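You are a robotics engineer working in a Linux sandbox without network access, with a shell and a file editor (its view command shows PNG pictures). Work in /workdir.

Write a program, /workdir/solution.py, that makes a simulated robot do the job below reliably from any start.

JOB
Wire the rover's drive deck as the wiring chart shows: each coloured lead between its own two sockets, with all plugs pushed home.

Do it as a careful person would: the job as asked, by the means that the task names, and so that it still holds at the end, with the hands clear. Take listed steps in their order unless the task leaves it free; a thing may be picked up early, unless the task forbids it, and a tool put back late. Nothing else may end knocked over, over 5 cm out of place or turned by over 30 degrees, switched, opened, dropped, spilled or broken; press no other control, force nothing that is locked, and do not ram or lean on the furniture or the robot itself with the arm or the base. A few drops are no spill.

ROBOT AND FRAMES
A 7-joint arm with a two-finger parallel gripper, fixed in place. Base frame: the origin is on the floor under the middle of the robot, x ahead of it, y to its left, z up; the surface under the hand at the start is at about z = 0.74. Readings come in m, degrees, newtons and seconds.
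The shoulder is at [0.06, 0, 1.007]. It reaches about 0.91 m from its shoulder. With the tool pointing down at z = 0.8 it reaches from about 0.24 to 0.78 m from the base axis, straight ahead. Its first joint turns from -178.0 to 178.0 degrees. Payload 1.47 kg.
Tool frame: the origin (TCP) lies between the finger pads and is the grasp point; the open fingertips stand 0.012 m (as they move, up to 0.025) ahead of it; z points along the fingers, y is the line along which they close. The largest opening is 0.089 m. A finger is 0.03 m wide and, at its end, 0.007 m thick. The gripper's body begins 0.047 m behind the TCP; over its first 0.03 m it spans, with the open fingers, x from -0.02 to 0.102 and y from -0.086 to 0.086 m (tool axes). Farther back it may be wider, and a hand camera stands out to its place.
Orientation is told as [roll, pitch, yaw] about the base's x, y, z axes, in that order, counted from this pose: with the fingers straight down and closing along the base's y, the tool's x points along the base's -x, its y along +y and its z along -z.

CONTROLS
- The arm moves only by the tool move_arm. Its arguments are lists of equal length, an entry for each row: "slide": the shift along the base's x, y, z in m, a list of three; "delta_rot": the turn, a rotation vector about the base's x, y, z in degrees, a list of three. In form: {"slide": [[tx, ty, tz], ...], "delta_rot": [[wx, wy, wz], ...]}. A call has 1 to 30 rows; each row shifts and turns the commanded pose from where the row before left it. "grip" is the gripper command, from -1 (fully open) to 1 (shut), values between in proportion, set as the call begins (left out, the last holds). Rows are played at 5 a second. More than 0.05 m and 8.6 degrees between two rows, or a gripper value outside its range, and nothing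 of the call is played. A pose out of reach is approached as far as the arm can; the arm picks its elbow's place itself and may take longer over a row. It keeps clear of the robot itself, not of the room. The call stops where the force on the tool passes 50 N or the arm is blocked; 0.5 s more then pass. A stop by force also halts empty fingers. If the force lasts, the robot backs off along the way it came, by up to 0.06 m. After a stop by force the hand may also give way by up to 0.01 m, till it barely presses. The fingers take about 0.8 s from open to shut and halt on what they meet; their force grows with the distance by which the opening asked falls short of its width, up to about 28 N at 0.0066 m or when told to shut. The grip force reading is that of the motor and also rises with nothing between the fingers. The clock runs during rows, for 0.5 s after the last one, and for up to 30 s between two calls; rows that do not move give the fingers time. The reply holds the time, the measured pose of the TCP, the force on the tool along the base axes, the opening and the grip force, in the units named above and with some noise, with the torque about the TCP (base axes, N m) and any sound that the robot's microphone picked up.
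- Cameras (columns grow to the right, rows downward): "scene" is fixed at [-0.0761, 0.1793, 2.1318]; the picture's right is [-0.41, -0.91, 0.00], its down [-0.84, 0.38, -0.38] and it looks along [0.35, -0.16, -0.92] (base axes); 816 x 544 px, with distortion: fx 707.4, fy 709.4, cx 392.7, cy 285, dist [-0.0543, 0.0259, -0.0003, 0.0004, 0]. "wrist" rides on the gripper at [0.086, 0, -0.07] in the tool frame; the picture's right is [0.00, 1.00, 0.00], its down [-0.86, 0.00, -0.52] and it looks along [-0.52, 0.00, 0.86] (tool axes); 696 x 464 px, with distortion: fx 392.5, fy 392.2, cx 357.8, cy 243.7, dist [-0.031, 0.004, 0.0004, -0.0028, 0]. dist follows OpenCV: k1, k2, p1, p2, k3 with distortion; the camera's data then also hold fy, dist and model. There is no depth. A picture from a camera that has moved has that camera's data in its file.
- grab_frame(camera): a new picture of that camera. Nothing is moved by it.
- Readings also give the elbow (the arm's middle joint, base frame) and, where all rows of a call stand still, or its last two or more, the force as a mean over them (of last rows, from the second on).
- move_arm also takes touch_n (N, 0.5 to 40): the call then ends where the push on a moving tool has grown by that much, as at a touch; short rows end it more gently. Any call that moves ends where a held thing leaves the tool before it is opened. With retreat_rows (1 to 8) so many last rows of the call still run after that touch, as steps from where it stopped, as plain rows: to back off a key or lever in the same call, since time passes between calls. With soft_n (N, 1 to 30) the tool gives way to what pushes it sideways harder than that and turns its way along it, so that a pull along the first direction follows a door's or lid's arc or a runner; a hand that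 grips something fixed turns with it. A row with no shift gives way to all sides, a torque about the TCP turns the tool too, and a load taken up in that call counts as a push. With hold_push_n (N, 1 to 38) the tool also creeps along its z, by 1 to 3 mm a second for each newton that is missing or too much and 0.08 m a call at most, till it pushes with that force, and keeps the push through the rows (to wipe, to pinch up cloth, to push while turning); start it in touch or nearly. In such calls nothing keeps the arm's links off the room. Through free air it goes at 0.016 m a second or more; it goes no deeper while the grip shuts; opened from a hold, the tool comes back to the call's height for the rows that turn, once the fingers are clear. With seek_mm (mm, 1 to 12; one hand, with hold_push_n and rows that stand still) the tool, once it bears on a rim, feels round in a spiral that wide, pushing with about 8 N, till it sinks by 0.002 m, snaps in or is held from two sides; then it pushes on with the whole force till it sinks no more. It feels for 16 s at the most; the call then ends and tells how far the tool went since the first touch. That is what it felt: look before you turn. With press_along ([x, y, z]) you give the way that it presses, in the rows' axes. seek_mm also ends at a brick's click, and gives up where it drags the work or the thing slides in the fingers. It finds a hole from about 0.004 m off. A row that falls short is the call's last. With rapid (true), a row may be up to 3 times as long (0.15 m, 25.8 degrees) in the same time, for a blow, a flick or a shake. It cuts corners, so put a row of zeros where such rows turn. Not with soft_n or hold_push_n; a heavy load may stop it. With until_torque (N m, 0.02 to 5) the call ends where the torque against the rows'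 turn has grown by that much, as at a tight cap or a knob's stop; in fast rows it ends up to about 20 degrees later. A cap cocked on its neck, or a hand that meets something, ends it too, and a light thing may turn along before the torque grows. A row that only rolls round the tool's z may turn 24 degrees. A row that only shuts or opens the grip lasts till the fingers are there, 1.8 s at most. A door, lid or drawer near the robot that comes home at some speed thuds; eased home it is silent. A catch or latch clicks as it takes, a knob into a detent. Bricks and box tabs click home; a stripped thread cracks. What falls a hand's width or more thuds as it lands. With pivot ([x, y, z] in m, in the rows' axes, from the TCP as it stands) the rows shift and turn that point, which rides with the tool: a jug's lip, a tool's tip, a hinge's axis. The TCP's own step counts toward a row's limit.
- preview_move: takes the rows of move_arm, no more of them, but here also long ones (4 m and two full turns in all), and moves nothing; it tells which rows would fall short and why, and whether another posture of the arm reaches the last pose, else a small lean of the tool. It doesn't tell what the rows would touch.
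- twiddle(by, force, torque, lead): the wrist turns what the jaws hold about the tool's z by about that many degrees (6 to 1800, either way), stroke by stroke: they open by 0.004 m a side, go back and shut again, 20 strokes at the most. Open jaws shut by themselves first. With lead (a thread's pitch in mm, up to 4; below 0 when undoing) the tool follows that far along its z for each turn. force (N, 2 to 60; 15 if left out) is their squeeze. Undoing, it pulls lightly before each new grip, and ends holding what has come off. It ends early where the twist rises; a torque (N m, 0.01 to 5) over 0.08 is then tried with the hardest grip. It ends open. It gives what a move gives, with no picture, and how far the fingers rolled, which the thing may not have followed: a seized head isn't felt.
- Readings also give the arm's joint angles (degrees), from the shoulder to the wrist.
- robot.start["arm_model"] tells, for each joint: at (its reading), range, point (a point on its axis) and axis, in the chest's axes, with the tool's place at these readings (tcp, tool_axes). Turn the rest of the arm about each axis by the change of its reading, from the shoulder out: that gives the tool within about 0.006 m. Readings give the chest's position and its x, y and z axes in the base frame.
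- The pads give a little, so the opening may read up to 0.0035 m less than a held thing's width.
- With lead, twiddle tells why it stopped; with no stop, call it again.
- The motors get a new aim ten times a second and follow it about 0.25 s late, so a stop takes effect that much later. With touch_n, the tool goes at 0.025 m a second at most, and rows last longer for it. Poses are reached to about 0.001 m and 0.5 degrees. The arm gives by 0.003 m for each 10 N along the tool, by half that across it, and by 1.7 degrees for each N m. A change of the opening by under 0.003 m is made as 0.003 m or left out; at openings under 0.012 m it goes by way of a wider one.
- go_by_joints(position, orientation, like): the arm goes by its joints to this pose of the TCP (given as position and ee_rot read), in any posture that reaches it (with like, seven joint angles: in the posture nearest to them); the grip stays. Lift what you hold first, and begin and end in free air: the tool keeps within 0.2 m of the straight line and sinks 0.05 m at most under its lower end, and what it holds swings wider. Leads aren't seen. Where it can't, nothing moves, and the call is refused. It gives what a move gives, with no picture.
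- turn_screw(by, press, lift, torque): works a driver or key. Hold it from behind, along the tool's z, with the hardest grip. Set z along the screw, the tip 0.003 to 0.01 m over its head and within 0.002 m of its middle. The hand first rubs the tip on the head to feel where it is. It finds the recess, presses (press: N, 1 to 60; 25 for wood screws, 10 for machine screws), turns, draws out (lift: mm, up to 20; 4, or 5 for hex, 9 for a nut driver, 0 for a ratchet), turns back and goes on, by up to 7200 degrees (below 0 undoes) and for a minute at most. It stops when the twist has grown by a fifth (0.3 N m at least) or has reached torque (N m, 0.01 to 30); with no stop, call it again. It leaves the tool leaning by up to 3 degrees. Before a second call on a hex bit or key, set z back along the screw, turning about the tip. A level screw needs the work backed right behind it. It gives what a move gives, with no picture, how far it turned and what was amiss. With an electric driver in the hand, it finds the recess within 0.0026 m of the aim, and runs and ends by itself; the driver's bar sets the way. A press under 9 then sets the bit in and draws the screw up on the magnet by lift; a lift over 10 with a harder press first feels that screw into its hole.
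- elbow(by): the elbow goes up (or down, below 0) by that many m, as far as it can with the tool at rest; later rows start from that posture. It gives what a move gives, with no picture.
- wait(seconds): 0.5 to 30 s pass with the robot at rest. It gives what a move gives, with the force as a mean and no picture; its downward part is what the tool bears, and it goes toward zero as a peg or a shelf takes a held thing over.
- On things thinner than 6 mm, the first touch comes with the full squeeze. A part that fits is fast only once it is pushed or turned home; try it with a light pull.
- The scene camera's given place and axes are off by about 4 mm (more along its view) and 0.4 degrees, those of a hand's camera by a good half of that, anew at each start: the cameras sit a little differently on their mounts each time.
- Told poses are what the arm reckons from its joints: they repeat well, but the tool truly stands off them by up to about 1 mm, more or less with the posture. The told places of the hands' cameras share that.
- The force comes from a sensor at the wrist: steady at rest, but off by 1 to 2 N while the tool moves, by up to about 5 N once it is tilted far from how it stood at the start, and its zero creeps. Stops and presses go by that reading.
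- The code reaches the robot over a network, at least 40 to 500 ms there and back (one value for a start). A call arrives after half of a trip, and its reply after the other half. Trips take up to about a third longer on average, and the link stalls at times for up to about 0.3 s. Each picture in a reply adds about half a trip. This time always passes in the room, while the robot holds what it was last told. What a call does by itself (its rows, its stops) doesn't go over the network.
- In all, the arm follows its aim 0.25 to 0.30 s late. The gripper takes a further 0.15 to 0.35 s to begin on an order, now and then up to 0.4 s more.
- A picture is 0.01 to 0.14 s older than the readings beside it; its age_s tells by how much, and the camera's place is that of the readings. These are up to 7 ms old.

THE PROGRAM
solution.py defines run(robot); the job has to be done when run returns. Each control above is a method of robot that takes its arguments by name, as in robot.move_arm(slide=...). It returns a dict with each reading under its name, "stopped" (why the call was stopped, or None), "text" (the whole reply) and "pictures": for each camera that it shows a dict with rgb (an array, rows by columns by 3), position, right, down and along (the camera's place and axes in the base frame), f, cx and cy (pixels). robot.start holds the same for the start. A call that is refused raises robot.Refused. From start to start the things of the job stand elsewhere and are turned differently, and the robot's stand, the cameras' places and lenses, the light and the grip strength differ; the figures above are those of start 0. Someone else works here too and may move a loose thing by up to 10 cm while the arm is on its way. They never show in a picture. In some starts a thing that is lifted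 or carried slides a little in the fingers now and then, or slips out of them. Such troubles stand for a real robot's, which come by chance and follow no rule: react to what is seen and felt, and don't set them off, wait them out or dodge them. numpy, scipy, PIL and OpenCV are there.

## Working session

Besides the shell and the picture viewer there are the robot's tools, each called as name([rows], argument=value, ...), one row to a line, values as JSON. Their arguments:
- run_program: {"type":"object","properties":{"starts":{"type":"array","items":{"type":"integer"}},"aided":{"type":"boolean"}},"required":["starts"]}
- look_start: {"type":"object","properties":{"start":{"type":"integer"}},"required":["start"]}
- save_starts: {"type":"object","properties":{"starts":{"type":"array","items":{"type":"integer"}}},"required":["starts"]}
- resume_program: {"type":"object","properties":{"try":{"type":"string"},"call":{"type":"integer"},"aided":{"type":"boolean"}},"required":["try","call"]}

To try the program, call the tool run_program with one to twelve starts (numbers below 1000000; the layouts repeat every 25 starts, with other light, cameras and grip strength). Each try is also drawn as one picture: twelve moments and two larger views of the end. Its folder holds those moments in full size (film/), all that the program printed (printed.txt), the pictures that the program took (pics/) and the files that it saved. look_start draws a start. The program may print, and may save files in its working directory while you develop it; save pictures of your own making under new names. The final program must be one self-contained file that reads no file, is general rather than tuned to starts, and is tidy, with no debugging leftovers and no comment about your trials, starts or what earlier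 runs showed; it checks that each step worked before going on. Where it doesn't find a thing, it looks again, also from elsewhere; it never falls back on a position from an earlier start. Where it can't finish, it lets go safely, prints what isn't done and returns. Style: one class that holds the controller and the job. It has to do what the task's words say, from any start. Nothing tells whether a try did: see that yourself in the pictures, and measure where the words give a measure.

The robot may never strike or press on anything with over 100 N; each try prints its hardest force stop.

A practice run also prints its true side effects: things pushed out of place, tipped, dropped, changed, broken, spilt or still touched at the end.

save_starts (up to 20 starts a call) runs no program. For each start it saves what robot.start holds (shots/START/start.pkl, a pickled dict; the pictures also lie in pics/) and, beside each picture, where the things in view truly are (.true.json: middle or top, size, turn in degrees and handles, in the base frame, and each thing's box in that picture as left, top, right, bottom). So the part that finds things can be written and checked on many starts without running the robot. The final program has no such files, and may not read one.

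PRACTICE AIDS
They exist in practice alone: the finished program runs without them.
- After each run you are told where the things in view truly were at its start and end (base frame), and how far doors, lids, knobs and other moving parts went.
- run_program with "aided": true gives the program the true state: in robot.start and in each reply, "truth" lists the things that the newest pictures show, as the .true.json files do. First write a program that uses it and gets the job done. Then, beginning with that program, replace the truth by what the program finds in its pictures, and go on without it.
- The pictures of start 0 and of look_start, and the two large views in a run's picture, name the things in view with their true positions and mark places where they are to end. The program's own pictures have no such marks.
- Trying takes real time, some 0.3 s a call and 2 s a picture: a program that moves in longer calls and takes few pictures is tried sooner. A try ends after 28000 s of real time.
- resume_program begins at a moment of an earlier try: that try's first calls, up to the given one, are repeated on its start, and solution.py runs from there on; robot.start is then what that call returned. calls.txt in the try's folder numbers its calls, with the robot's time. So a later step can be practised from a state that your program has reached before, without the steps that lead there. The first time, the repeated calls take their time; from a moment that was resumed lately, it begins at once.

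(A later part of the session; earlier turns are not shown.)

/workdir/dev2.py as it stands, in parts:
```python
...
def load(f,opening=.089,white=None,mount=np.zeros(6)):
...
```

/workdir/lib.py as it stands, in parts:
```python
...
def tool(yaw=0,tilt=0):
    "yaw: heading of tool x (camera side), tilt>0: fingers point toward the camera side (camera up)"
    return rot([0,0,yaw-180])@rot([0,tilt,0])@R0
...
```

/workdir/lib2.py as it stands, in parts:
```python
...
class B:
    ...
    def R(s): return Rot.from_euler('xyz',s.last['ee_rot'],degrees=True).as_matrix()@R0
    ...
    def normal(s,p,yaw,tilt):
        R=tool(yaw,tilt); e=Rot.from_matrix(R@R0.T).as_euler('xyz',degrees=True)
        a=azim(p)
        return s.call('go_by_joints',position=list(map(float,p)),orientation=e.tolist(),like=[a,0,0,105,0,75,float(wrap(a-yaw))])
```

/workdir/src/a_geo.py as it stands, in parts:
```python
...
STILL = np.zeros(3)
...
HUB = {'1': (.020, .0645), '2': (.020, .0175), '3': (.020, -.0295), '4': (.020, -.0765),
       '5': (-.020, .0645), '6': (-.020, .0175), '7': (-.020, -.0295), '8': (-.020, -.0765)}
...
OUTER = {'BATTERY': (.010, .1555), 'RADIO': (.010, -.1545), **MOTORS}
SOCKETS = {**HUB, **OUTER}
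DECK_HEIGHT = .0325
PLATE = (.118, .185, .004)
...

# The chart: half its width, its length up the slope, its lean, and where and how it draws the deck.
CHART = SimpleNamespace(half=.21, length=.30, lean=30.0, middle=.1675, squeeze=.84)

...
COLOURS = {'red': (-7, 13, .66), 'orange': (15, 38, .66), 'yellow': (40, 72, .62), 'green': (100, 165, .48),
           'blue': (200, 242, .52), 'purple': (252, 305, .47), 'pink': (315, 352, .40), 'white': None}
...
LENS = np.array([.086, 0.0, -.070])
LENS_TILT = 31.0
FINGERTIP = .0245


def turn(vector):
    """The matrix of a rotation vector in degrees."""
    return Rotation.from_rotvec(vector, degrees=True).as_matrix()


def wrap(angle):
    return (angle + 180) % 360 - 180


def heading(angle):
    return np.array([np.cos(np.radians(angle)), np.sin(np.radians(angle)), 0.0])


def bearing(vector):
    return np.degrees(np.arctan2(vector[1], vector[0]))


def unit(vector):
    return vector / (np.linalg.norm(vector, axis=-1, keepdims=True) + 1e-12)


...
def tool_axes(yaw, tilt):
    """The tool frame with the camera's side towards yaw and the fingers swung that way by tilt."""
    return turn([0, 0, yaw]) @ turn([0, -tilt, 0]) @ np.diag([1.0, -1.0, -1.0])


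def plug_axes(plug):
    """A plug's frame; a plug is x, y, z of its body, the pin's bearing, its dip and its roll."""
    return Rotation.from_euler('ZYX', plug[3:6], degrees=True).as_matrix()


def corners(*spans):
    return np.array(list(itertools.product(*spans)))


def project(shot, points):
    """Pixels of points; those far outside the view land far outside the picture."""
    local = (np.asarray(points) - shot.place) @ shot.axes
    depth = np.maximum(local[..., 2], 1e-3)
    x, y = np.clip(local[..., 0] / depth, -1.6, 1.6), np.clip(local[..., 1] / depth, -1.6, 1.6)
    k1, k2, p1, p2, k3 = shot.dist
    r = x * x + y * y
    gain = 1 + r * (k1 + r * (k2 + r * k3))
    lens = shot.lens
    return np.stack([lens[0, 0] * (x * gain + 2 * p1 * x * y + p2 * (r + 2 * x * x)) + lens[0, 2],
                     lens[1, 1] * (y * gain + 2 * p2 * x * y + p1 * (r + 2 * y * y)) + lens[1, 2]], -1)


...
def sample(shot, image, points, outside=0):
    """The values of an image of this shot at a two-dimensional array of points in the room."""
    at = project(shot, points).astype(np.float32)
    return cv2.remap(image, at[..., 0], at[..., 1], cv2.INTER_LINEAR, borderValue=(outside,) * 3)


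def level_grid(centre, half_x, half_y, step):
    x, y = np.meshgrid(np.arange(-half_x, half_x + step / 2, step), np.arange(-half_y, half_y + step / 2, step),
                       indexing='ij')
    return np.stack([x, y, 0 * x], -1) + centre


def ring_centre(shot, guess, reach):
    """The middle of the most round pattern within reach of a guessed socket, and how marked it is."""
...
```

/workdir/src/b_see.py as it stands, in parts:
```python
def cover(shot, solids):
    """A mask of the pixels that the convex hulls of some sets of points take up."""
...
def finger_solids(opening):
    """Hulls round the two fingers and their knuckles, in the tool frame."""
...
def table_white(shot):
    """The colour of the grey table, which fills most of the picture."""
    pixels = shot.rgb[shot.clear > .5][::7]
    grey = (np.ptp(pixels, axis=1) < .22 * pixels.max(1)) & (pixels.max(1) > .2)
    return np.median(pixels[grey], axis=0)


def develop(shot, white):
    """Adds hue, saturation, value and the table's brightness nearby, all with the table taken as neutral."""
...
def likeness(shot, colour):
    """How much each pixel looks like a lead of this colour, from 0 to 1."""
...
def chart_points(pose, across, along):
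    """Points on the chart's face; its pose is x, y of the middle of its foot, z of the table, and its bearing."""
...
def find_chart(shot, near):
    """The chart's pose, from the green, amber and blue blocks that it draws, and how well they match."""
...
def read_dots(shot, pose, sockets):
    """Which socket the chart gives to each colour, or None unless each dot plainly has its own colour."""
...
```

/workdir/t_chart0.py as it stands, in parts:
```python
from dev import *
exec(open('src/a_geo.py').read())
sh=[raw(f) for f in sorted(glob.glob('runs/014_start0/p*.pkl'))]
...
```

```bash
cd /workdir && grep -v '^pic' runs/005_start10/printed.txt | cut -c1-190 | head -42 && ls runs/005_start10/film
```

```text
move 2s [0.4179, 0.3181, 0.9156] [0.2, 60.0, 7.4] [-0.9, 1.2, -0.7] [-0.1, 0.0, 0.18] 0.0333 0.0 [28, 56, 3, 52, 23, 127, -152]  
move 1s [0.4167, 0.3184, 0.796] [-0.1, 60.1, 6.6] [-0.8, 1.6, -0.3] [-0.13, -0.02, 0.23] 0.0333 0.0 [30, 64, 1, 56, 22, 116, -157]  
move 1s [0.4179, 0.3188, 0.7667] [0.0, 60.1, 7.1] [-0.6, 2.0, -0.2] [-0.15, -0.02, 0.29] 0.0333 0.0 [30, 68, 1, 54, 21, 114, -158]  
move 1s [0.418, 0.3187, 0.7668] [-0.1, 60.1, 7.1] [-0.8, 2.2, 0.0] [-0.15, -0.04, 0.3] 0.0159 27.8 [30, 68, 1, 54, 21, 114, -158]  
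move 2s [0.4177, 0.3174, 0.8859] [-0.2, 60.1, 6.9] [-0.9, 1.8, 0.0] [-0.13, -0.1, 0.26] 0.0159 28.1 [29, 57, 1, 54, 23, 124, -154]  
move 6s [0.3998, 0.201, 0.9495] [0.2, -30.0, -0.1] [0.2, -0.6, -0.4] [0.09, 0.05, 0.03] 0.0159 27.5 [31, -28, 5, 156, -30, 31, -122]  
move 3s [0.4366, 0.1051, 0.8564] [0.1, -30.4, -0.2] [0.6, -0.4, -0.8] [0.04, 0.04, 0.02] 0.0159 27.7 [4, -14, 4, 162, -60, 4, -112]  
move 2s [0.4363, 0.1052, 0.8222] [-0.2, -29.9, 0.5] [0.5, -0.3, 0.0] [0.04, 0.07, 0.02] 0.0159 27.5 [-7, -4, 13, 155, -94, 2, -80]  
move 1s [0.4358, 0.1052, 0.8222] [-0.3, -29.8, 0.5] [0.2, -0.6, 0.0] [0.08, 0.04, 0.04] 0.0159 27.5 [-7, -4, 13, 155, -94, 2, -80]  
move 2s [0.4362, 0.1051, 0.8211] [-0.3, -29.8, 0.5] [0.2, -0.7, -0.3] [0.09, 0.02, 0.04] 0.0159 27.6 [-7, -4, 13, 154, -95, 2, -79]  
move 1s [0.436, 0.1053, 0.8201] [-0.3, -29.8, 0.5] [0.7, -0.7, -0.1] [0.11, 0.09, 0.05] 0.0159 28.3 [-7, -4, 13, 154, -96, 2, -78]  
move 1s [0.4358, 0.1051, 0.8189] [-0.3, -29.8, 0.5] [0.8, -0.8, -0.2] [0.12, 0.11, 0.06] 0.0159 27.8 [-6, -4, 13, 154, -97, 3, -77]  
move 1s [0.4359, 0.105, 0.818] [-0.3, -29.8, 0.5] [0.8, -0.7, -0.2] [0.1, 0.11, 0.05] 0.0159 27.8 [-6, -3, 13, 154, -98, 3, -76]  
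move 2s [0.4361, 0.1051, 0.8169] [-0.3, -29.8, 0.5] [0.6, -0.7, 0.0] [0.09, 0.09, 0.03] 0.0159 28.1 [-6, -3, 13, 154, -99, 3, -75]  
move 2s [0.437, 0.1057, 0.8158] [-0.3, -29.8, 0.5] [0.4, -0.7, 0.0] [0.09, 0.07, 0.05] 0.0159 27.8 [-6, -2, 13, 153, -100, 3, -74]  
move 2s [0.4361, 0.1051, 0.8153] [-0.3, -29.9, 0.5] [0.3, -0.5, 1.4] [0.09, 0.0, 0.05] 0.0159 27.7 [-6, -2, 13, 153, -101, 3, -73]  
move 2s [0.436, 0.1051, 0.8149] [-0.3, -29.9, 0.5] [0.4, -0.4, 2.4] [0.07, -0.01, 0.04] 0.0159 28.0 [-6, -2, 13, 153, -102, 3, -73]  
move 2s [0.436, 0.1052, 0.8142] [-0.3, -30.0, 0.5] [0.0, -0.6, 4.0] [0.08, -0.06, 0.04] 0.0159 27.8 [-6, -2, 13, 153, -103, 3, -72]  
move 1s [0.4361, 0.1052, 0.814] [-0.3, -30.0, 0.5] [-0.6, -0.8, 5.1] [0.07, -0.06, 0.03] 0.0159 27.7 [-6, -2, 13, 153, -103, 3, -71]  
move 2s [0.4363, 0.105, 0.8135] [-0.2, -30.1, 0.5] [0.2, -0.6, 5.6] [0.07, -0.06, 0.02] 0.0159 27.7 [-6, -2, 13, 153, -104, 3, -70]  
move 2s [0.4364, 0.1052, 0.8132] [-0.4, -30.2, 0.4] [-0.7, -1.8, 7.7] [0.02, -0.07, 0.01] 0.0159 28.0 [-6, -2, 13, 153, -104, 4, -70]  
move 2s [0.4367, 0.1053, 0.8122] [-0.3, -30.2, 0.5] [-2.1, -1.2, 9.4] [0.08, -0.03, 0.03] 0.0159 28.2 [-6, -2, 13, 152, -105, 3, -69]  
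move 1s [0.4367, 0.1053, 0.8121] [-0.3, -30.2, 0.5] [-2.3, -1.0, 11.3] [0.06, -0.04, 0.03] 0.0159 27.9 [-6, -2, 13, 152, -106, 3, -68]  
move 2s [0.4366, 0.1053, 0.8117] [-0.3, -30.3, 0.5] [-2.9, -1.4, 12.2] [0.1, -0.09, 0.05] 0.0159 27.5 [-6, -1, 13, 152, -106, 4, -68]  
move 1s [0.4363, 0.1054, 0.8117] [-0.3, -30.4, 0.5] [-3.9, -1.5, 13.7] [0.07, -0.06, 0.03] 0.0159 27.6 [-6, -1, 13, 152, -107, 4, -67]  
move 2s [0.4363, 0.1054, 0.8113] [-0.3, -30.4, 0.5] [-5.3, -1.9, 16.7] [0.09, -0.08, 0.05] 0.0159 27.9 [-6, -1, 13, 152, -108, 4, -66]  
move 2s [0.4363, 0.1054, 0.8108] [-0.3, -30.5, 0.5] [-5.3, -1.6, 17.7] [0.07, -0.1, 0.03] 0.0159 28.0 [-6, -1, 13, 152, -108, 4, -66]  
move 2s [0.4363, 0.1054, 0.8104] [-0.3, -30.6, 0.5] [-6.3, -1.6, 20.4] [0.05, -0.08, 0.03] 0.0159 27.9 [-6, -1, 13, 152, -109, 4, -65]  
move 1s [0.4362, 0.1053, 0.8104] [-0.3, -30.6, 0.5] [-6.6, -1.7, 21.0] [0.06, -0.11, 0.03] 0.0159 27.7 [-6, -1, 13, 152, -109, 4, -65]  
move 2s [0.4362, 0.1052, 0.8099] [-0.3, -30.7, 0.5] [-7.4, -1.7, 22.5] [0.04, -0.11, 0.01] 0.0159 28.0 [-6, -1, 13, 152, -110, 4, -64]  
move 2s [0.4363, 0.1052, 0.8061] [-0.3, -30.5, 0.5] [-4.9, -1.7, 16.3] [0.09, -0.09, 0.01] 0.0159 28.1 [-6, 0, 13, 151, -111, 4, -62]  ['heard: snap']
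t: 44.6
position: [0.4363, 0.1052, 0.8061]
ee_rot: [-0.3, -30.5, 0.5]
force: [-4.9, -1.7, 16.3]
mean force: [-4.95, -1.56, 16.86]
moment: [0.09, -0.09, 0.01]
opening: 0.0159
grip_force: 28.1
joint angles: [-5.7, 0.0, 13.4, 151.3, -111.3, 4.2, -62.4]
elbow: [0.1122, 0.0071, 1.3]
joints allow a turn about the tool's z of: [230.0, -110.0]
00_0s.png
01_3s.png
02_8s.png
03_8s.png
04_14s.png
05_17s.png
06_22s.png
07_27s.png
08_32s.png
09_38s.png
10_43s.png
11_45s.png
```

View /workdir/runs/005_start10/film.png

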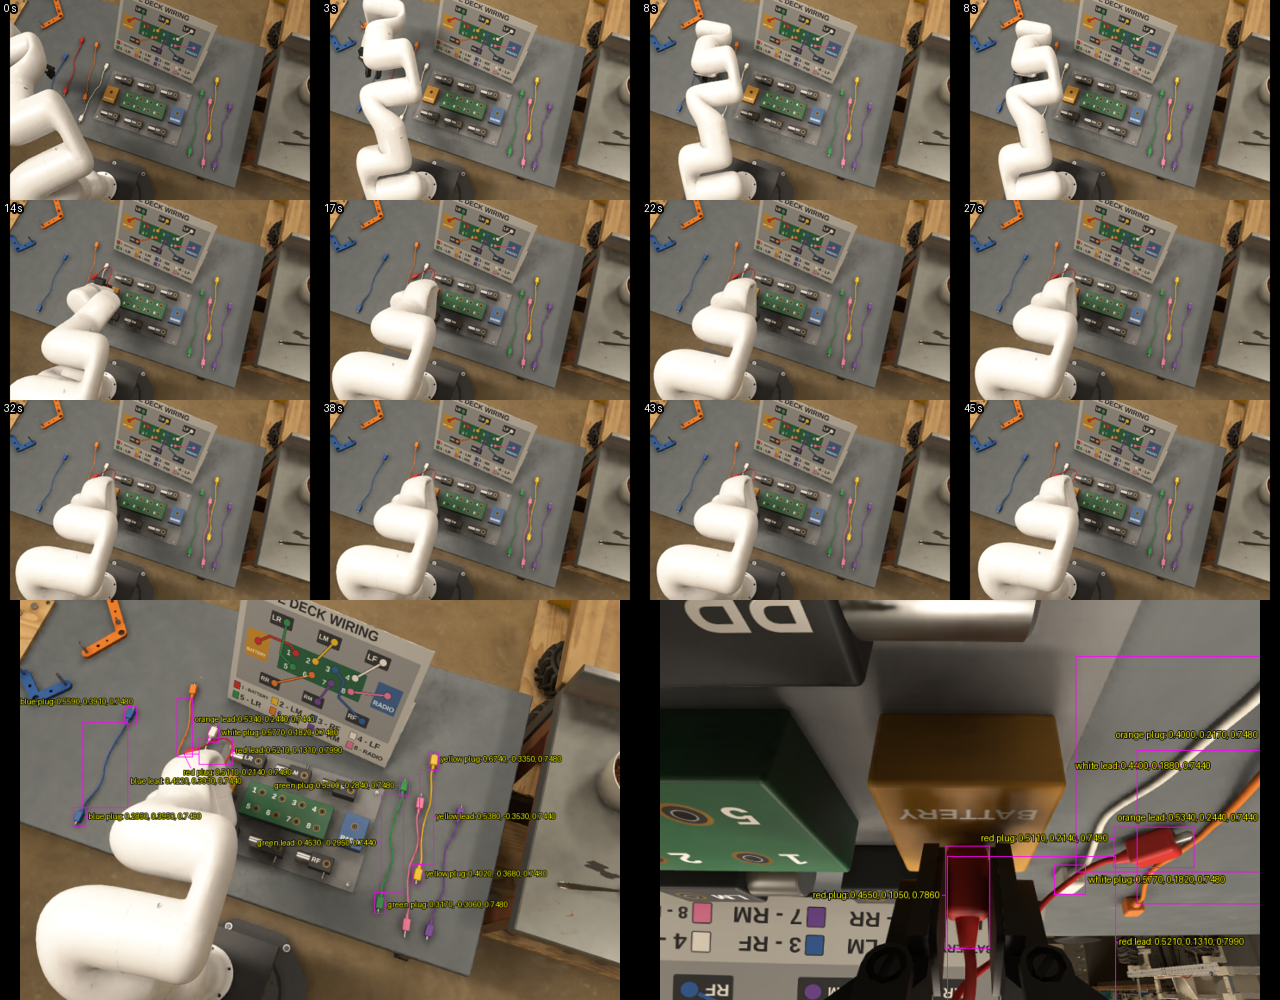

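```bash
cd /workdir && python3 -c "
import pickle,numpy as np
s=pickle.load(open('shots/0/start.pkl','rb')); m=s['arm_model']
print(s.keys()); print(m if not isinstance(m,dict) else '\n'.join(f'{k}: {v}' for k,v in m.items()))
"
cat > solution.py <<'EOF'
import sys
sys.path.insert(0,'/workdir')
from lib2 import *
def run(robot):
    b=B(robot)
    b.normal([.45,.1,1.0],60,30)
    def pv(p,yaw,tilt):
        w=Rot.from_matrix(tool(yaw,tilt)@b.R.T).as_rotvec(degrees=True)
        t=time.time(); r=robot.preview_move(slide=[(np.array(p)-b.p).tolist()],delta_rot=[w.tolist()])
        print(p,yaw,tilt,round(time.time()-t,1),{k:v for k,v in r.items() if k!='pictures'})
    pv([.45,.1,.8],0,-30)
    pv([.38,.0,.8],179,-30)
    pv([.45,.3,.77],0,60)
    pv([.62,.4,.77],179,60)
EOF
```

```text
dict_keys(['stopped', 'text', 't', 'position', 'ee_rot', 'force', 'moment', 'opening', 'grip_force', 'joint angles', 'elbow', 'chest position', 'chest axes', 'pictures', 'arm_model'])
at: [64.2, -33.69, -32.98, 137.2, -18.48, 72.87, -138.59]
range: [[-175.0, 175.0], [-116.0, 118.0], [-175.0, 175.0], [-3.0, 181.0], [-175.0, 175.0], [-95.0, 178.0], [-175.0, 175.0]]
point: [[0.06, 0.0, 0.0], [0.06, 0.0, 0.0], [-0.0108, -0.1463, 0.2438], [0.0309, -0.1258, 0.2682], [0.3088, 0.0868, 0.2377], [0.3088, 0.0868, 0.2377], [0.3658, 0.137, 0.1407]]
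axis: [[0.0, 0.0, 1.0], [-0.9003, 0.4353, 0.0], [-0.2415, -0.4994, 0.832], [-0.5581, 0.7729, 0.302], [0.7166, 0.6324, -0.2943], [-0.6619, 0.7496, -0.001], [0.0009, -0.0006, -1.0]]
slides: [False, False, False, False, False, False, False]
tcp: [0.366, 0.1369, -0.0091]
tool_axes: [[-1.0, -0.0007, -0.0009], [-0.0007, 1.0, -0.0006], [0.0009, -0.0006, -1.0]]
```

run_program(starts=[0], aided=true)

```text
start 0: the program ran to its end; ended at 3 s after 5 calls; force stops 0; side effects: none; picture: runs/016_start0/film.png
truly, at the start (base frame, m): red lead middle [0.419, 0.299, 0.744]; red plug middle [0.283, 0.282, 0.748], turned -83.0 degrees; red plug middle [0.555, 0.316, 0.748], turned -83.0 degrees; yellow lead middle [0.437, -0.398, 0.744]; yellow plug middle [0.573, -0.396, 0.748], turned -89.0 degrees; blue lead middle [0.362, 0.364, 0.744]; blue plug middle [0.225, 0.362, 0.748], turned -89.0 degrees; blue plug middle [0.499, 0.366, 0.748], turned -89.0 degrees; white lead middle [0.481, 0.17, 0.744]; white plug middle [0.346, 0.154, 0.748], turned -84.0 degrees; white plug middle [0.617, 0.186, 0.748], turned -83.0 degrees; green lead middle [0.375, -0.265, 0.744]; green plug middle [0.512, -0.266, 0.748], turned -87.0 degrees; orange lead middle [0.407, 0.23, 0.744]; orange plug middle [0.271, 0.216, 0.748], turned -84.0 degrees; orange plug middle [0.543, 0.245, 0.748], turned -84.0 degrees
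truly, at the end (base frame, m): red lead middle [0.419, 0.299, 0.744]; red plug middle [0.283, 0.282, 0.748], turned -83.0 degrees; red plug middle [0.555, 0.316, 0.748], turned -83.0 degrees; yellow lead middle [0.437, -0.398, 0.744]; yellow plug middle [0.3, -0.401, 0.748], turned -89.0 degrees; yellow plug middle [0.573, -0.396, 0.748], turned -89.0 degrees; blue lead middle [0.362, 0.364, 0.744]; blue plug middle [0.225, 0.362, 0.748], turned -89.0 degrees; blue plug middle [0.499, 0.366, 0.748], turned -89.0 degrees; white lead middle [0.481, 0.17, 0.744]; white plug middle [0.346, 0.154, 0.748], turned -84.0 degrees; white plug middle [0.617, 0.186, 0.748], turned -83.0 degrees; green lead middle [0.375, -0.265, 0.744]; green plug middle [0.512, -0.266, 0.748], turned -87.0 degrees; orange lead middle [0.407, 0.23, 0.744]; orange plug middle [0.271, 0.216, 0.748], turned -84.0 degrees
'name': 'red lead', 'centre': [0.419, 0.299, 0.744], 'corners': [[0.534, 0.314, 0.748], [0.304, 0.285, 0.748], [0.304, 0.285, 0.748], [0.534, 0.314, 0.748]], 'top_z': 0.748}, {'name': 'red plug', 'centre': [0.283, 0.282, 0.748], 'size': [0.016, 0.016, 0.046], 'yaw': -83.0, 'tilt': 90, 'foot_top_z': [0.74, 0.756]}, {'name': 'red plug', 'centre': [0.555, 0.316, 0.748], 'size': [0.016, 0.016, 0.046], 'yaw': -83.0, 'tilt': 90, 'foot_top_z': [0.74, 0.756]}, {'name': 'yellow lead', 'centre': [0.437, -0.398, 0.744], 'corners': [[0.553, -0.397, 0.748], [0.321, -0.4, 0.748], [0.321, -0.4, 0.748], [0.553, -0.397, 0.748]], 'top_z': 0.748}, {'name': 'yellow plug', 'centre': [0.573, -0.396, 0.748], 'size': [0.016, 0.016, 0.046], 'yaw': -89.0, 'tilt': 90, 'foot_top_z': [0.74, 0.756]}, {'name': 'blue lead', 'centre': [0.362, 0.364, 0.744], 'corners': [[0.478, 0.366, 0.748], [0.246, 0.362, 0.748],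 [0.246, 0.362, 0.748], [0.478, 0.366, 0.748]], 'top_z': 0.748}, {'name': 'blue plug', 'centre': [0.225, 0.362, 0.748], 'size': [0.016, 0.016, 0.046], 'yaw': -89.0, 'tilt': 90, 'foot_top_z': [0.74, 0.756]}, {'name': 'blue plug', 'centre': [0.499, 0.366, 0.748], 'size': [0.016, 0.016, 0.046], 'yaw': -89.0, 'tilt': 90, 'foot_top_z': [0.74, 0.756]}, {'name': 'white lead', 'centre': [0.481, 0.17, 0.744], 'corners': [[0.597, 0.184, 0.748], [0.366, 0.157, 0.748], [0.366, 0.157, 0.748], [0.597, 0.184, 0.748]], 'top_z': 0.748}, {'name': 'white plug', 'centre': [0.346, 0.154, 0.748], 'size': [0.016, 0.016, 0.046], 'yaw': -84.0, 'tilt': 90, 'foot_top_z': [0.74, 0.756]}, {'name': 'white plug', 'centre': [0.617, 0.186, 0.748], 'size': [0.016, 0.016, 0.046], 'yaw': -83.0, 'tilt': 90, 'foot_top_z': [0.74, 0.756]}, {'name': 'green lead', 'centre': [0.375, -0.265, 0.744], 'corners': [[0.264, -0.243, 0.748], [0.264, -0.243, 0.748], [0.491, -0.267, 0.748], [0.491, -0.267, 0.748]], 'top_z': 0.748}, {'name': 'green plug', 'centre': [0.512, -0.266, 0.748], 'size': [0.016, 0.016, 0.046], 'yaw': -87.0, 'tilt': 90, 'foot_top_z': [0.74, 0.756]}, {'name': 'orange lead', 'centre': [0.407, 0.23, 0.744], 'corners': [[0.522, 0.242, 0.748], [0.291, 0.218, 0.748], [0.291, 0.218, 0.748], [0.522, 0.242, 0.748]], 'top_z': 0.748}, {'name': 'orange plug', 'centre': [0.271, 0.216, 0.748], 'size': [0.016, 0.016, 0.046], 'yaw': -84.0, 'tilt': 90, 'foot_top_z': [0.74, 0.756]}, {'name': 'orange plug', 'centre': [0.543, 0.245, 0.748], 'size': [0.016, 0.016, 0.046], 'yaw': -84.0, 'tilt': 90, 'foot_top_z': [0.74, 0.756]}]}
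```

```bash
cd /workdir && sed "s/'truth':.*//" runs/016_start0/printed.txt | cut -c1-700 | head -8
```

```text
[0.45, 0.1, 0.8] 0 -30 0.2 {'stopped': None, 'text': 'every row is in reach', 'every row is in reach': '', 
[0.38, 0.0, 0.8] 179 -30 0.2 {'stopped': None, 'text': 'every row is in reach', 'every row is in reach': '', 
[0.45, 0.3, 0.77] 0 60 0.5 {'stopped': None, 'text': 'every row is in reach', 'every row is in reach': '', 
[0.62, 0.4, 0.77] 179 60 0.6 {'stopped': None, 'text': 'would fall short: row 1 (row 1: the arm is stretched; short by 0.123 m and 36.0 degrees; no clear posture reaches the last pose from here)', 'would fall short': 'row 1 (row 1: the arm is stretched; short by 0.123 m and 36.0 degrees; no clear posture reaches the last pose from here)', 
```

```bash
cd /workdir && python3 - <<'EOF'
import re
s=open('src/a_geo.py').read()
s=s.replace('''FINGERTIP = .0245
''','''FINGERTIP = .0245
HEEL = -.015
SHOULDER = np.array([.06, 0.0, 1.007])
# Balls that take up the fingers, then the rest of the hand and the wrist with a margin: x, y, z, radius.
FINGER_BALLS = np.array([(x, side * y, z, r) for side in (-1, 1) for y, z, r in ((.016, .0205, .004), (.021, 0, .008))
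                         for x in (-.015 + r, 0, .015 - r)])
HAND_BALLS = np.array([(x, side * y, z, r) for side in (-1, 1) for x, y, z, r in
                       ((0, .035, -.03, .022), (0, .04, -.06, .026), (.045, .015, -.068, .022),
                        (.086, .012, -.068, .022), (.086, .035, -.068, .022))]
                      + [(0, 0, z, .053) for z in (-.11, -.15, -.19, -.23, -.26)])
WRIST = SimpleNamespace(behind=.247, aside=.076, radius=.065)
OPEN, AJAR, EASED, SHUT = -1.0, .42, .71, 1.0
''')
s=s.replace('''def plug_axes(plug):''','''def tool_angles(axes):
    """The yaw and tilt of a tool frame."""
    return np.degrees([np.arctan2(axes[0, 1], -axes[1, 1]), np.arctan2(axes[2, 0], -axes[2, 2])])


def in_tool(angle):
    """The way that lies by an angle from the tool's z towards its x."""
    return np.array([np.sin(np.radians(angle)), 0.0, np.cos(np.radians(angle))])


def box_distance(points, low, high):
    beyond = np.maximum(np.subtract(low, points), np.subtract(points, high))
    return np.linalg.norm(np.maximum(beyond, 0), axis=-1) + np.minimum(beyond.max(-1), 0)


def plug_axes(plug):''')
open('src/a_geo.py','w').write(s)
EOF
cat > src/c_arm.py <<'EOF'


class Trouble(Exception):
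    """A step did not work; what it was."""


class Wiring:
    """The controller and the job. A pose is the place of the TCP, its yaw and its tilt."""

    def __init__(self, robot):
        self.robot = robot
        self.snaps = 0
        self.note(robot.start)
        self.mount = np.zeros(6)
        self.white = None
        self.deck, self.skew = np.array([.46, -.05, .74 + DECK_HEIGHT]), 0.0
        self.found_deck = False
        self.chart = None
        self.plan = {}
        self.seated = {}
        self.expected = {}
        self.held = None

    # Moving

    def note(self, reply):
        self.state = reply
        self.tcp = np.array(reply['position'])
        self.axes = Rotation.from_euler('xyz', reply['ee_rot'], degrees=True).as_matrix() @ tool_axes(180, 0)
        self.force = np.array(reply['force'])
        self.snaps += any(line.startswith('heard') and 'snap' in line for line in reply['text'].splitlines())

    @property
    def pose(self):
        return (self.tcp, *tool_angles(self.axes))

    def play(self, slides, turns=None, **options):
        """Plays rows, and tells whether they ran to their end."""
        slides = np.array(slides, float)
        turns = 0 * slides if turns is None else np.array(turns, float)
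        for first in range(0, len(slides), 30):
            self.note(self.robot.move_arm(slide=slides[first:first + 30].tolist(),
                                          delta_rot=turns[first:first + 30].tolist(), **options))
            if self.state['stopped']:
                return False
        return True

    def grip(self, command):
        self.play([STILL], grip=command)

    def path(self, goals, step=.045, angle=8.0):
        """Close poses from here through the goals; the yaw goes the way round that the last joint allows."""
        place, yaw, tilt = self.pose
        wound = bearing(place - SHOULDER) - self.state['joint angles'][6]
        poses = [np.array([*place, wound + wrap(yaw - wound), tilt])]
        for place, yaw, tilt in goals:
            ahead = bearing(place - SHOULDER)
            start, change = poses[-1], np.array([*place, ahead + wrap(yaw - ahead), tilt]) - poses[-1]
            count = int(np.ceil(max(np.linalg.norm(change[:3]) / step, np.hypot(*change[3:]) / angle, 1)))
            poses += [start + change * (i + 1) / count for i in range(count)]
        return [(pose[:3], pose[3], pose[4]) for pose in poses[1:]]

    def rows(self, poses):
        frames = [self.axes] + [tool_axes(yaw, tilt) for _, yaw, tilt in poses]
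        turns = [Rotation.from_matrix(new @ old.T).as_rotvec(degrees=True) for old, new in zip(frames, frames[1:])]
        return np.diff([self.tcp] + [pose[0] for pose in poses], axis=0), np.array(turns)

    def in_reach(self, goals):
        slides, turns = self.rows(self.path(goals, step=.3, angle=45))
        try:
            return 'fall short' not in self.robot.preview_move(slide=slides.tolist(), delta_rot=turns.tolist())['text']
        except self.robot.Refused:
            return False

    def fly(self, *goals, step=.045, **options):
        slides, turns = self.rows(self.path(goals, step))
        if not self.play([*slides, STILL], [*turns, STILL], **options):
            raise Trouble('the hand met something on its way')
        if np.linalg.norm(self.tcp - goals[-1][0]) > .012:
            raise Trouble('the hand fell short')

    def rise(self, height):
        place, yaw, tilt = self.pose
        if place[2] < height - .005:
            self.fly((np.array([*place[:2], height]), yaw, tilt))

    def route(self, goal, *then):
        """A clear way over the deck and its leads to a pose, such that the poses after it are in reach, or None."""
        place, yaw, tilt = self.pose
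        for height in self.deck[2] + np.array([.18, .25, .32]):
            goals = [(np.array([*place[:2], max(height, place[2])]), yaw, tilt),
                     (np.array([*goal[0][:2], max(height, goal[0][2])]), *goal[1:]), goal]
            if min(self.clearance(*pose) for pose in self.path(goals, .08, 20)) > 0:
                return goals if self.in_reach(goals + list(then)) else None
        return None

    def unwind(self, pose):
        """Takes the empty hand to a high pose, with the arm in its plain posture."""
        place, yaw, tilt = pose
        self.rise(self.deck[2] + .22)
        ahead = bearing(place - SHOULDER)
        angles = Rotation.from_matrix(tool_axes(yaw, tilt) @ tool_axes(180, 0).T).as_euler('xyz', degrees=True)
        try:
            self.note(self.robot.go_by_joints(position=place.tolist(), orientation=angles.tolist(),
                                              like=[ahead, 0, 0, 105, 0, 75, wrap(ahead - yaw)]))
        except self.robot.Refused:
            self.fly(pose)

    # The room

    @property
    def table(self):
        return self.deck[2] - DECK_HEIGHT

    def on_deck(self, points):
        return self.deck + np.asarray(points) @ turn([0, 0, self.skew]).T

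    def socket(self, name):
        return self.on_deck((*SOCKETS[name], 0))

    def room(self, points, skip=None):
        """How far points are from the deck, the plugs in it and the chart."""
        local = (points - self.deck) @ turn([0, 0, self.skew])
        boxes = [((-PLATE[0], -PLATE[1], -1), (*PLATE[:2], PLATE[2] - DECK_HEIGHT))]
        boxes += [((x0, y0, -1), (x1, y1, 0)) for x0, x1, y0, y1, _ in BLOCKS]
        boxes += [((x - .009, y - .009, 0), (x + .009, y + .009, .042))
                  for x, y in (SOCKETS[name] for name in self.seated if name != skip)]
        low, high = np.array(boxes).transpose(1, 0, 2)
        distance = box_distance(local[:, None], low, high).min(1)
        if self.chart is not None:
            x, y, z = ((points - self.chart[:3]) @ turn([0, 0, self.chart[3]])).T
            lean = np.radians(CHART.lean)
            beyond = np.array([np.maximum(z * np.sin(lean) - x * np.cos(lean), x - CHART.foot),
                               np.abs(y) - CHART.half, z - CHART.length * np.cos(lean)])
            distance = np.minimum(distance, np.linalg.norm(np.maximum(beyond, 0), axis=0) - .008)
        return distance

    def clearance(self, place, yaw, tilt, skip=None):
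        """The least gap between the hand or wrist and the fixed things; the fingers may come to the table."""
        axes = tool_axes(yaw, tilt)
        aside = unit(np.cross(heading(bearing(place - SHOULDER) + 90), axes[:, 2]))
        balls = np.vstack([FINGER_BALLS, HAND_BALLS])
        centres = np.vstack([place + balls[:, :3] @ axes.T, place - WRIST.behind * axes[:, 2] + WRIST.aside * aside])
        radii = np.append(balls[:, 3], WRIST.radius)
        over_table = (centres[:, 2] - radii - self.table)[len(FINGER_BALLS):]
        return min((self.room(centres, skip) - radii).min(), over_table.min())

    # Looking

    def look(self):
        picture = self.robot.grab_frame(camera='wrist')['pictures']['wrist']
        left, _, right = np.linalg.svd(np.transpose([picture[name] for name in ('right', 'down', 'along')]))
        shot = SimpleNamespace(place=np.array(picture['position']), axes=left @ right, maps={},
                               lens=np.array([[picture['f'], 0, picture['cx']], [0, picture['fy'], picture['cy']], [0, 0, 1.0]]),
                               dist=np.array(picture['dist'], float), rgb=picture['rgb'].astype(np.float32) / 255)
        shot = remounted(shot, self.mount)
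        shot.clear = 1 - cover(shot, [self.tcp + solid @ self.axes.T for solid in finger_solids(self.state['opening'])])
        shot.range = (shot.place[2] - self.table) / max(-shot.axes[2, 2], .5)
        if not self.found_deck:
            self.white = table_white(shot)
        develop(shot, self.white)
        self.mask_mimics(shot)
        return shot

    def mask_mimics(self, shot):
        """Marks, for each colour, the known things that could be taken for a loose plug of it."""
        chart = []
        if self.chart is not None:
            face = chart_points(self.chart, *corners((-CHART.half - .006, CHART.half + .006), (0, CHART.length + .005)).T)
            chart = [np.vstack([face, face[::2] + CHART.foot * heading(self.chart[3])])]
        shot.mimics = {}
        for colour in COLOURS:
            blocks = [self.on_deck(corners((x0 - .002, x1 + .002), (y0 - .002, y1 + .002), (-.028, .001)))
                      for x0, x1, y0, y1, like in BLOCKS if colour in like or colour == 'white']
            plugs = [self.socket(name) + corners((-.013, .013), (-.013, .013), (0, .04))
                     for name, own in self.seated.items() if own == colour]
            shot.mimics[colour] = cover(shot, chart + blocks + plugs)

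    def viewpoint(self, target, distance, yaw, tilt, above=6):
        """The pose that shows a target from a distance, some degrees above the middle of the picture."""
        lens = target - distance * tool_axes(yaw, tilt + above) @ in_tool(-LENS_TILT)
        return lens - tool_axes(yaw, tilt) @ LENS, yaw, tilt

    def find_deck(self):
        """Finds the green hub from high up."""
        for x, y in ((.42, -.04), (.36, .12), (.36, -.2), (.5, -.04)):
            self.unwind((np.array([x, y, self.table + .34]), 0, 28))
            shot = self.look()
            grid = level_grid(np.array([x + .04, y, self.deck[2]]), .2, .3, .002)
            score = cv2.blur(sample(shot, likeness(shot, 'green'), grid), (99, 39), borderType=cv2.BORDER_CONSTANT)
            if score.max() > .4:
                self.deck, self.found_deck = grid[np.unravel_index(score.argmax(), score.shape)], True
                return shot
        raise Trouble('the deck was not found')

    def read_chart(self):
        for across, distance in ((0, .46), (.08, .42), (-.08, .42), (0, .52)):
            self.fly(self.viewpoint(self.deck + (.24, across, .09), distance, 0, 50, above=8))
            shot = self.look()
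            pose, match = find_chart(shot, np.array([self.deck[0] + .19, self.deck[1], self.table]))
            if match > .35:
                self.chart = pose
                inner, outer = read_dots(shot, pose, HUB), read_dots(shot, pose, OUTER)
                if inner and outer:
                    self.plan = {colour: (inner[colour], outer[colour]) for colour in COLOURS}
                    return
        raise Trouble('the chart could not be read')

    def gauge_deck(self):
        """Finds the deck's exact pose and how the camera sits on its mount, from the sockets seen from all round."""
        sightings = []
        for distance, yaw, tilt in ((.30, 50, 40), (.28, 100, 5), (.26, 0, 25), (.28, -100, 5), (.30, -50, 40)):
            self.fly(self.viewpoint(self.deck, distance, yaw, tilt))
            shot = self.look()
            rings = [(place, ring_centre(shot, self.socket(name), .008)[0]) for name, place in SOCKETS.items()]
            rings = [((*place, 0), project(shot, ring)) for place, ring in rings if ring is not None]
            if rings:
                sightings.append((shot, *map(np.array, zip(*rings))))

        def misfit(trial):
            errors = [project(remounted(shot, trial[4:]), self.deck + trial[:3] / 1000 + places @ turn([0, 0, trial[3]]).T)
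                      - pixels for shot, places, pixels in sightings]
            return np.concatenate([np.vstack(errors).ravel(), trial[4:7] / 10, trial[7:]])

        fit = least_squares(misfit, np.zeros(10), loss='cauchy', f_scale=.5) if sightings else None
        if fit is None or (np.abs(fit.fun) < 1).sum() < 50:
            raise Trouble('the sockets were not found')
        self.deck, self.skew, self.mount = self.deck + fit.x[:3] / 1000, fit.x[3], fit.x[4:]
        self.chart[2] = self.table
EOF
python3 - <<'EOF'
s=open('/workdir/src/a_geo.py').read()
s=s.replace("CHART = SimpleNamespace(half=.21, length=.30, lean=30.0, middle=.1675, squeeze=.84)","CHART = SimpleNamespace(half=.21, length=.30, lean=30.0, foot=.16, middle=.1675, squeeze=.84)")
s=s.replace("# The chart: half its width, its length up the slope, its lean, and where and how it draws the deck.","# The chart: half its width, its length up the slope, its lean, its stand's depth, and how it draws the deck.")
s=s.replace('''def project(shot, points):''','''def remounted(shot, mount):
    """The shot with its camera shifted (mm) and turned (degrees) in its own axes."""
    return SimpleNamespace(**{**vars(shot), 'place': shot.place + shot.axes @ mount[:3] / 1000,
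                              'axes': shot.axes @ turn(mount[3:])})


def project(shot, points):''')
open('/workdir/src/a_geo.py','w').write(s)
import sys; sys.path.insert(0,'/workdir')
exec(s); import lib
print(np.abs(lib.tool(37,-22)-tool_axes(37,-22)).max(), tool_angles(tool_axes(-137,52)), tool_axes(180,0).round(3))
EOF
```

```text
1.1102230246251565e-16 [-137.   52.] [[-1.  0.  0.]
 [ 0.  1.  0.]
 [ 0.  0. -1.]]
```

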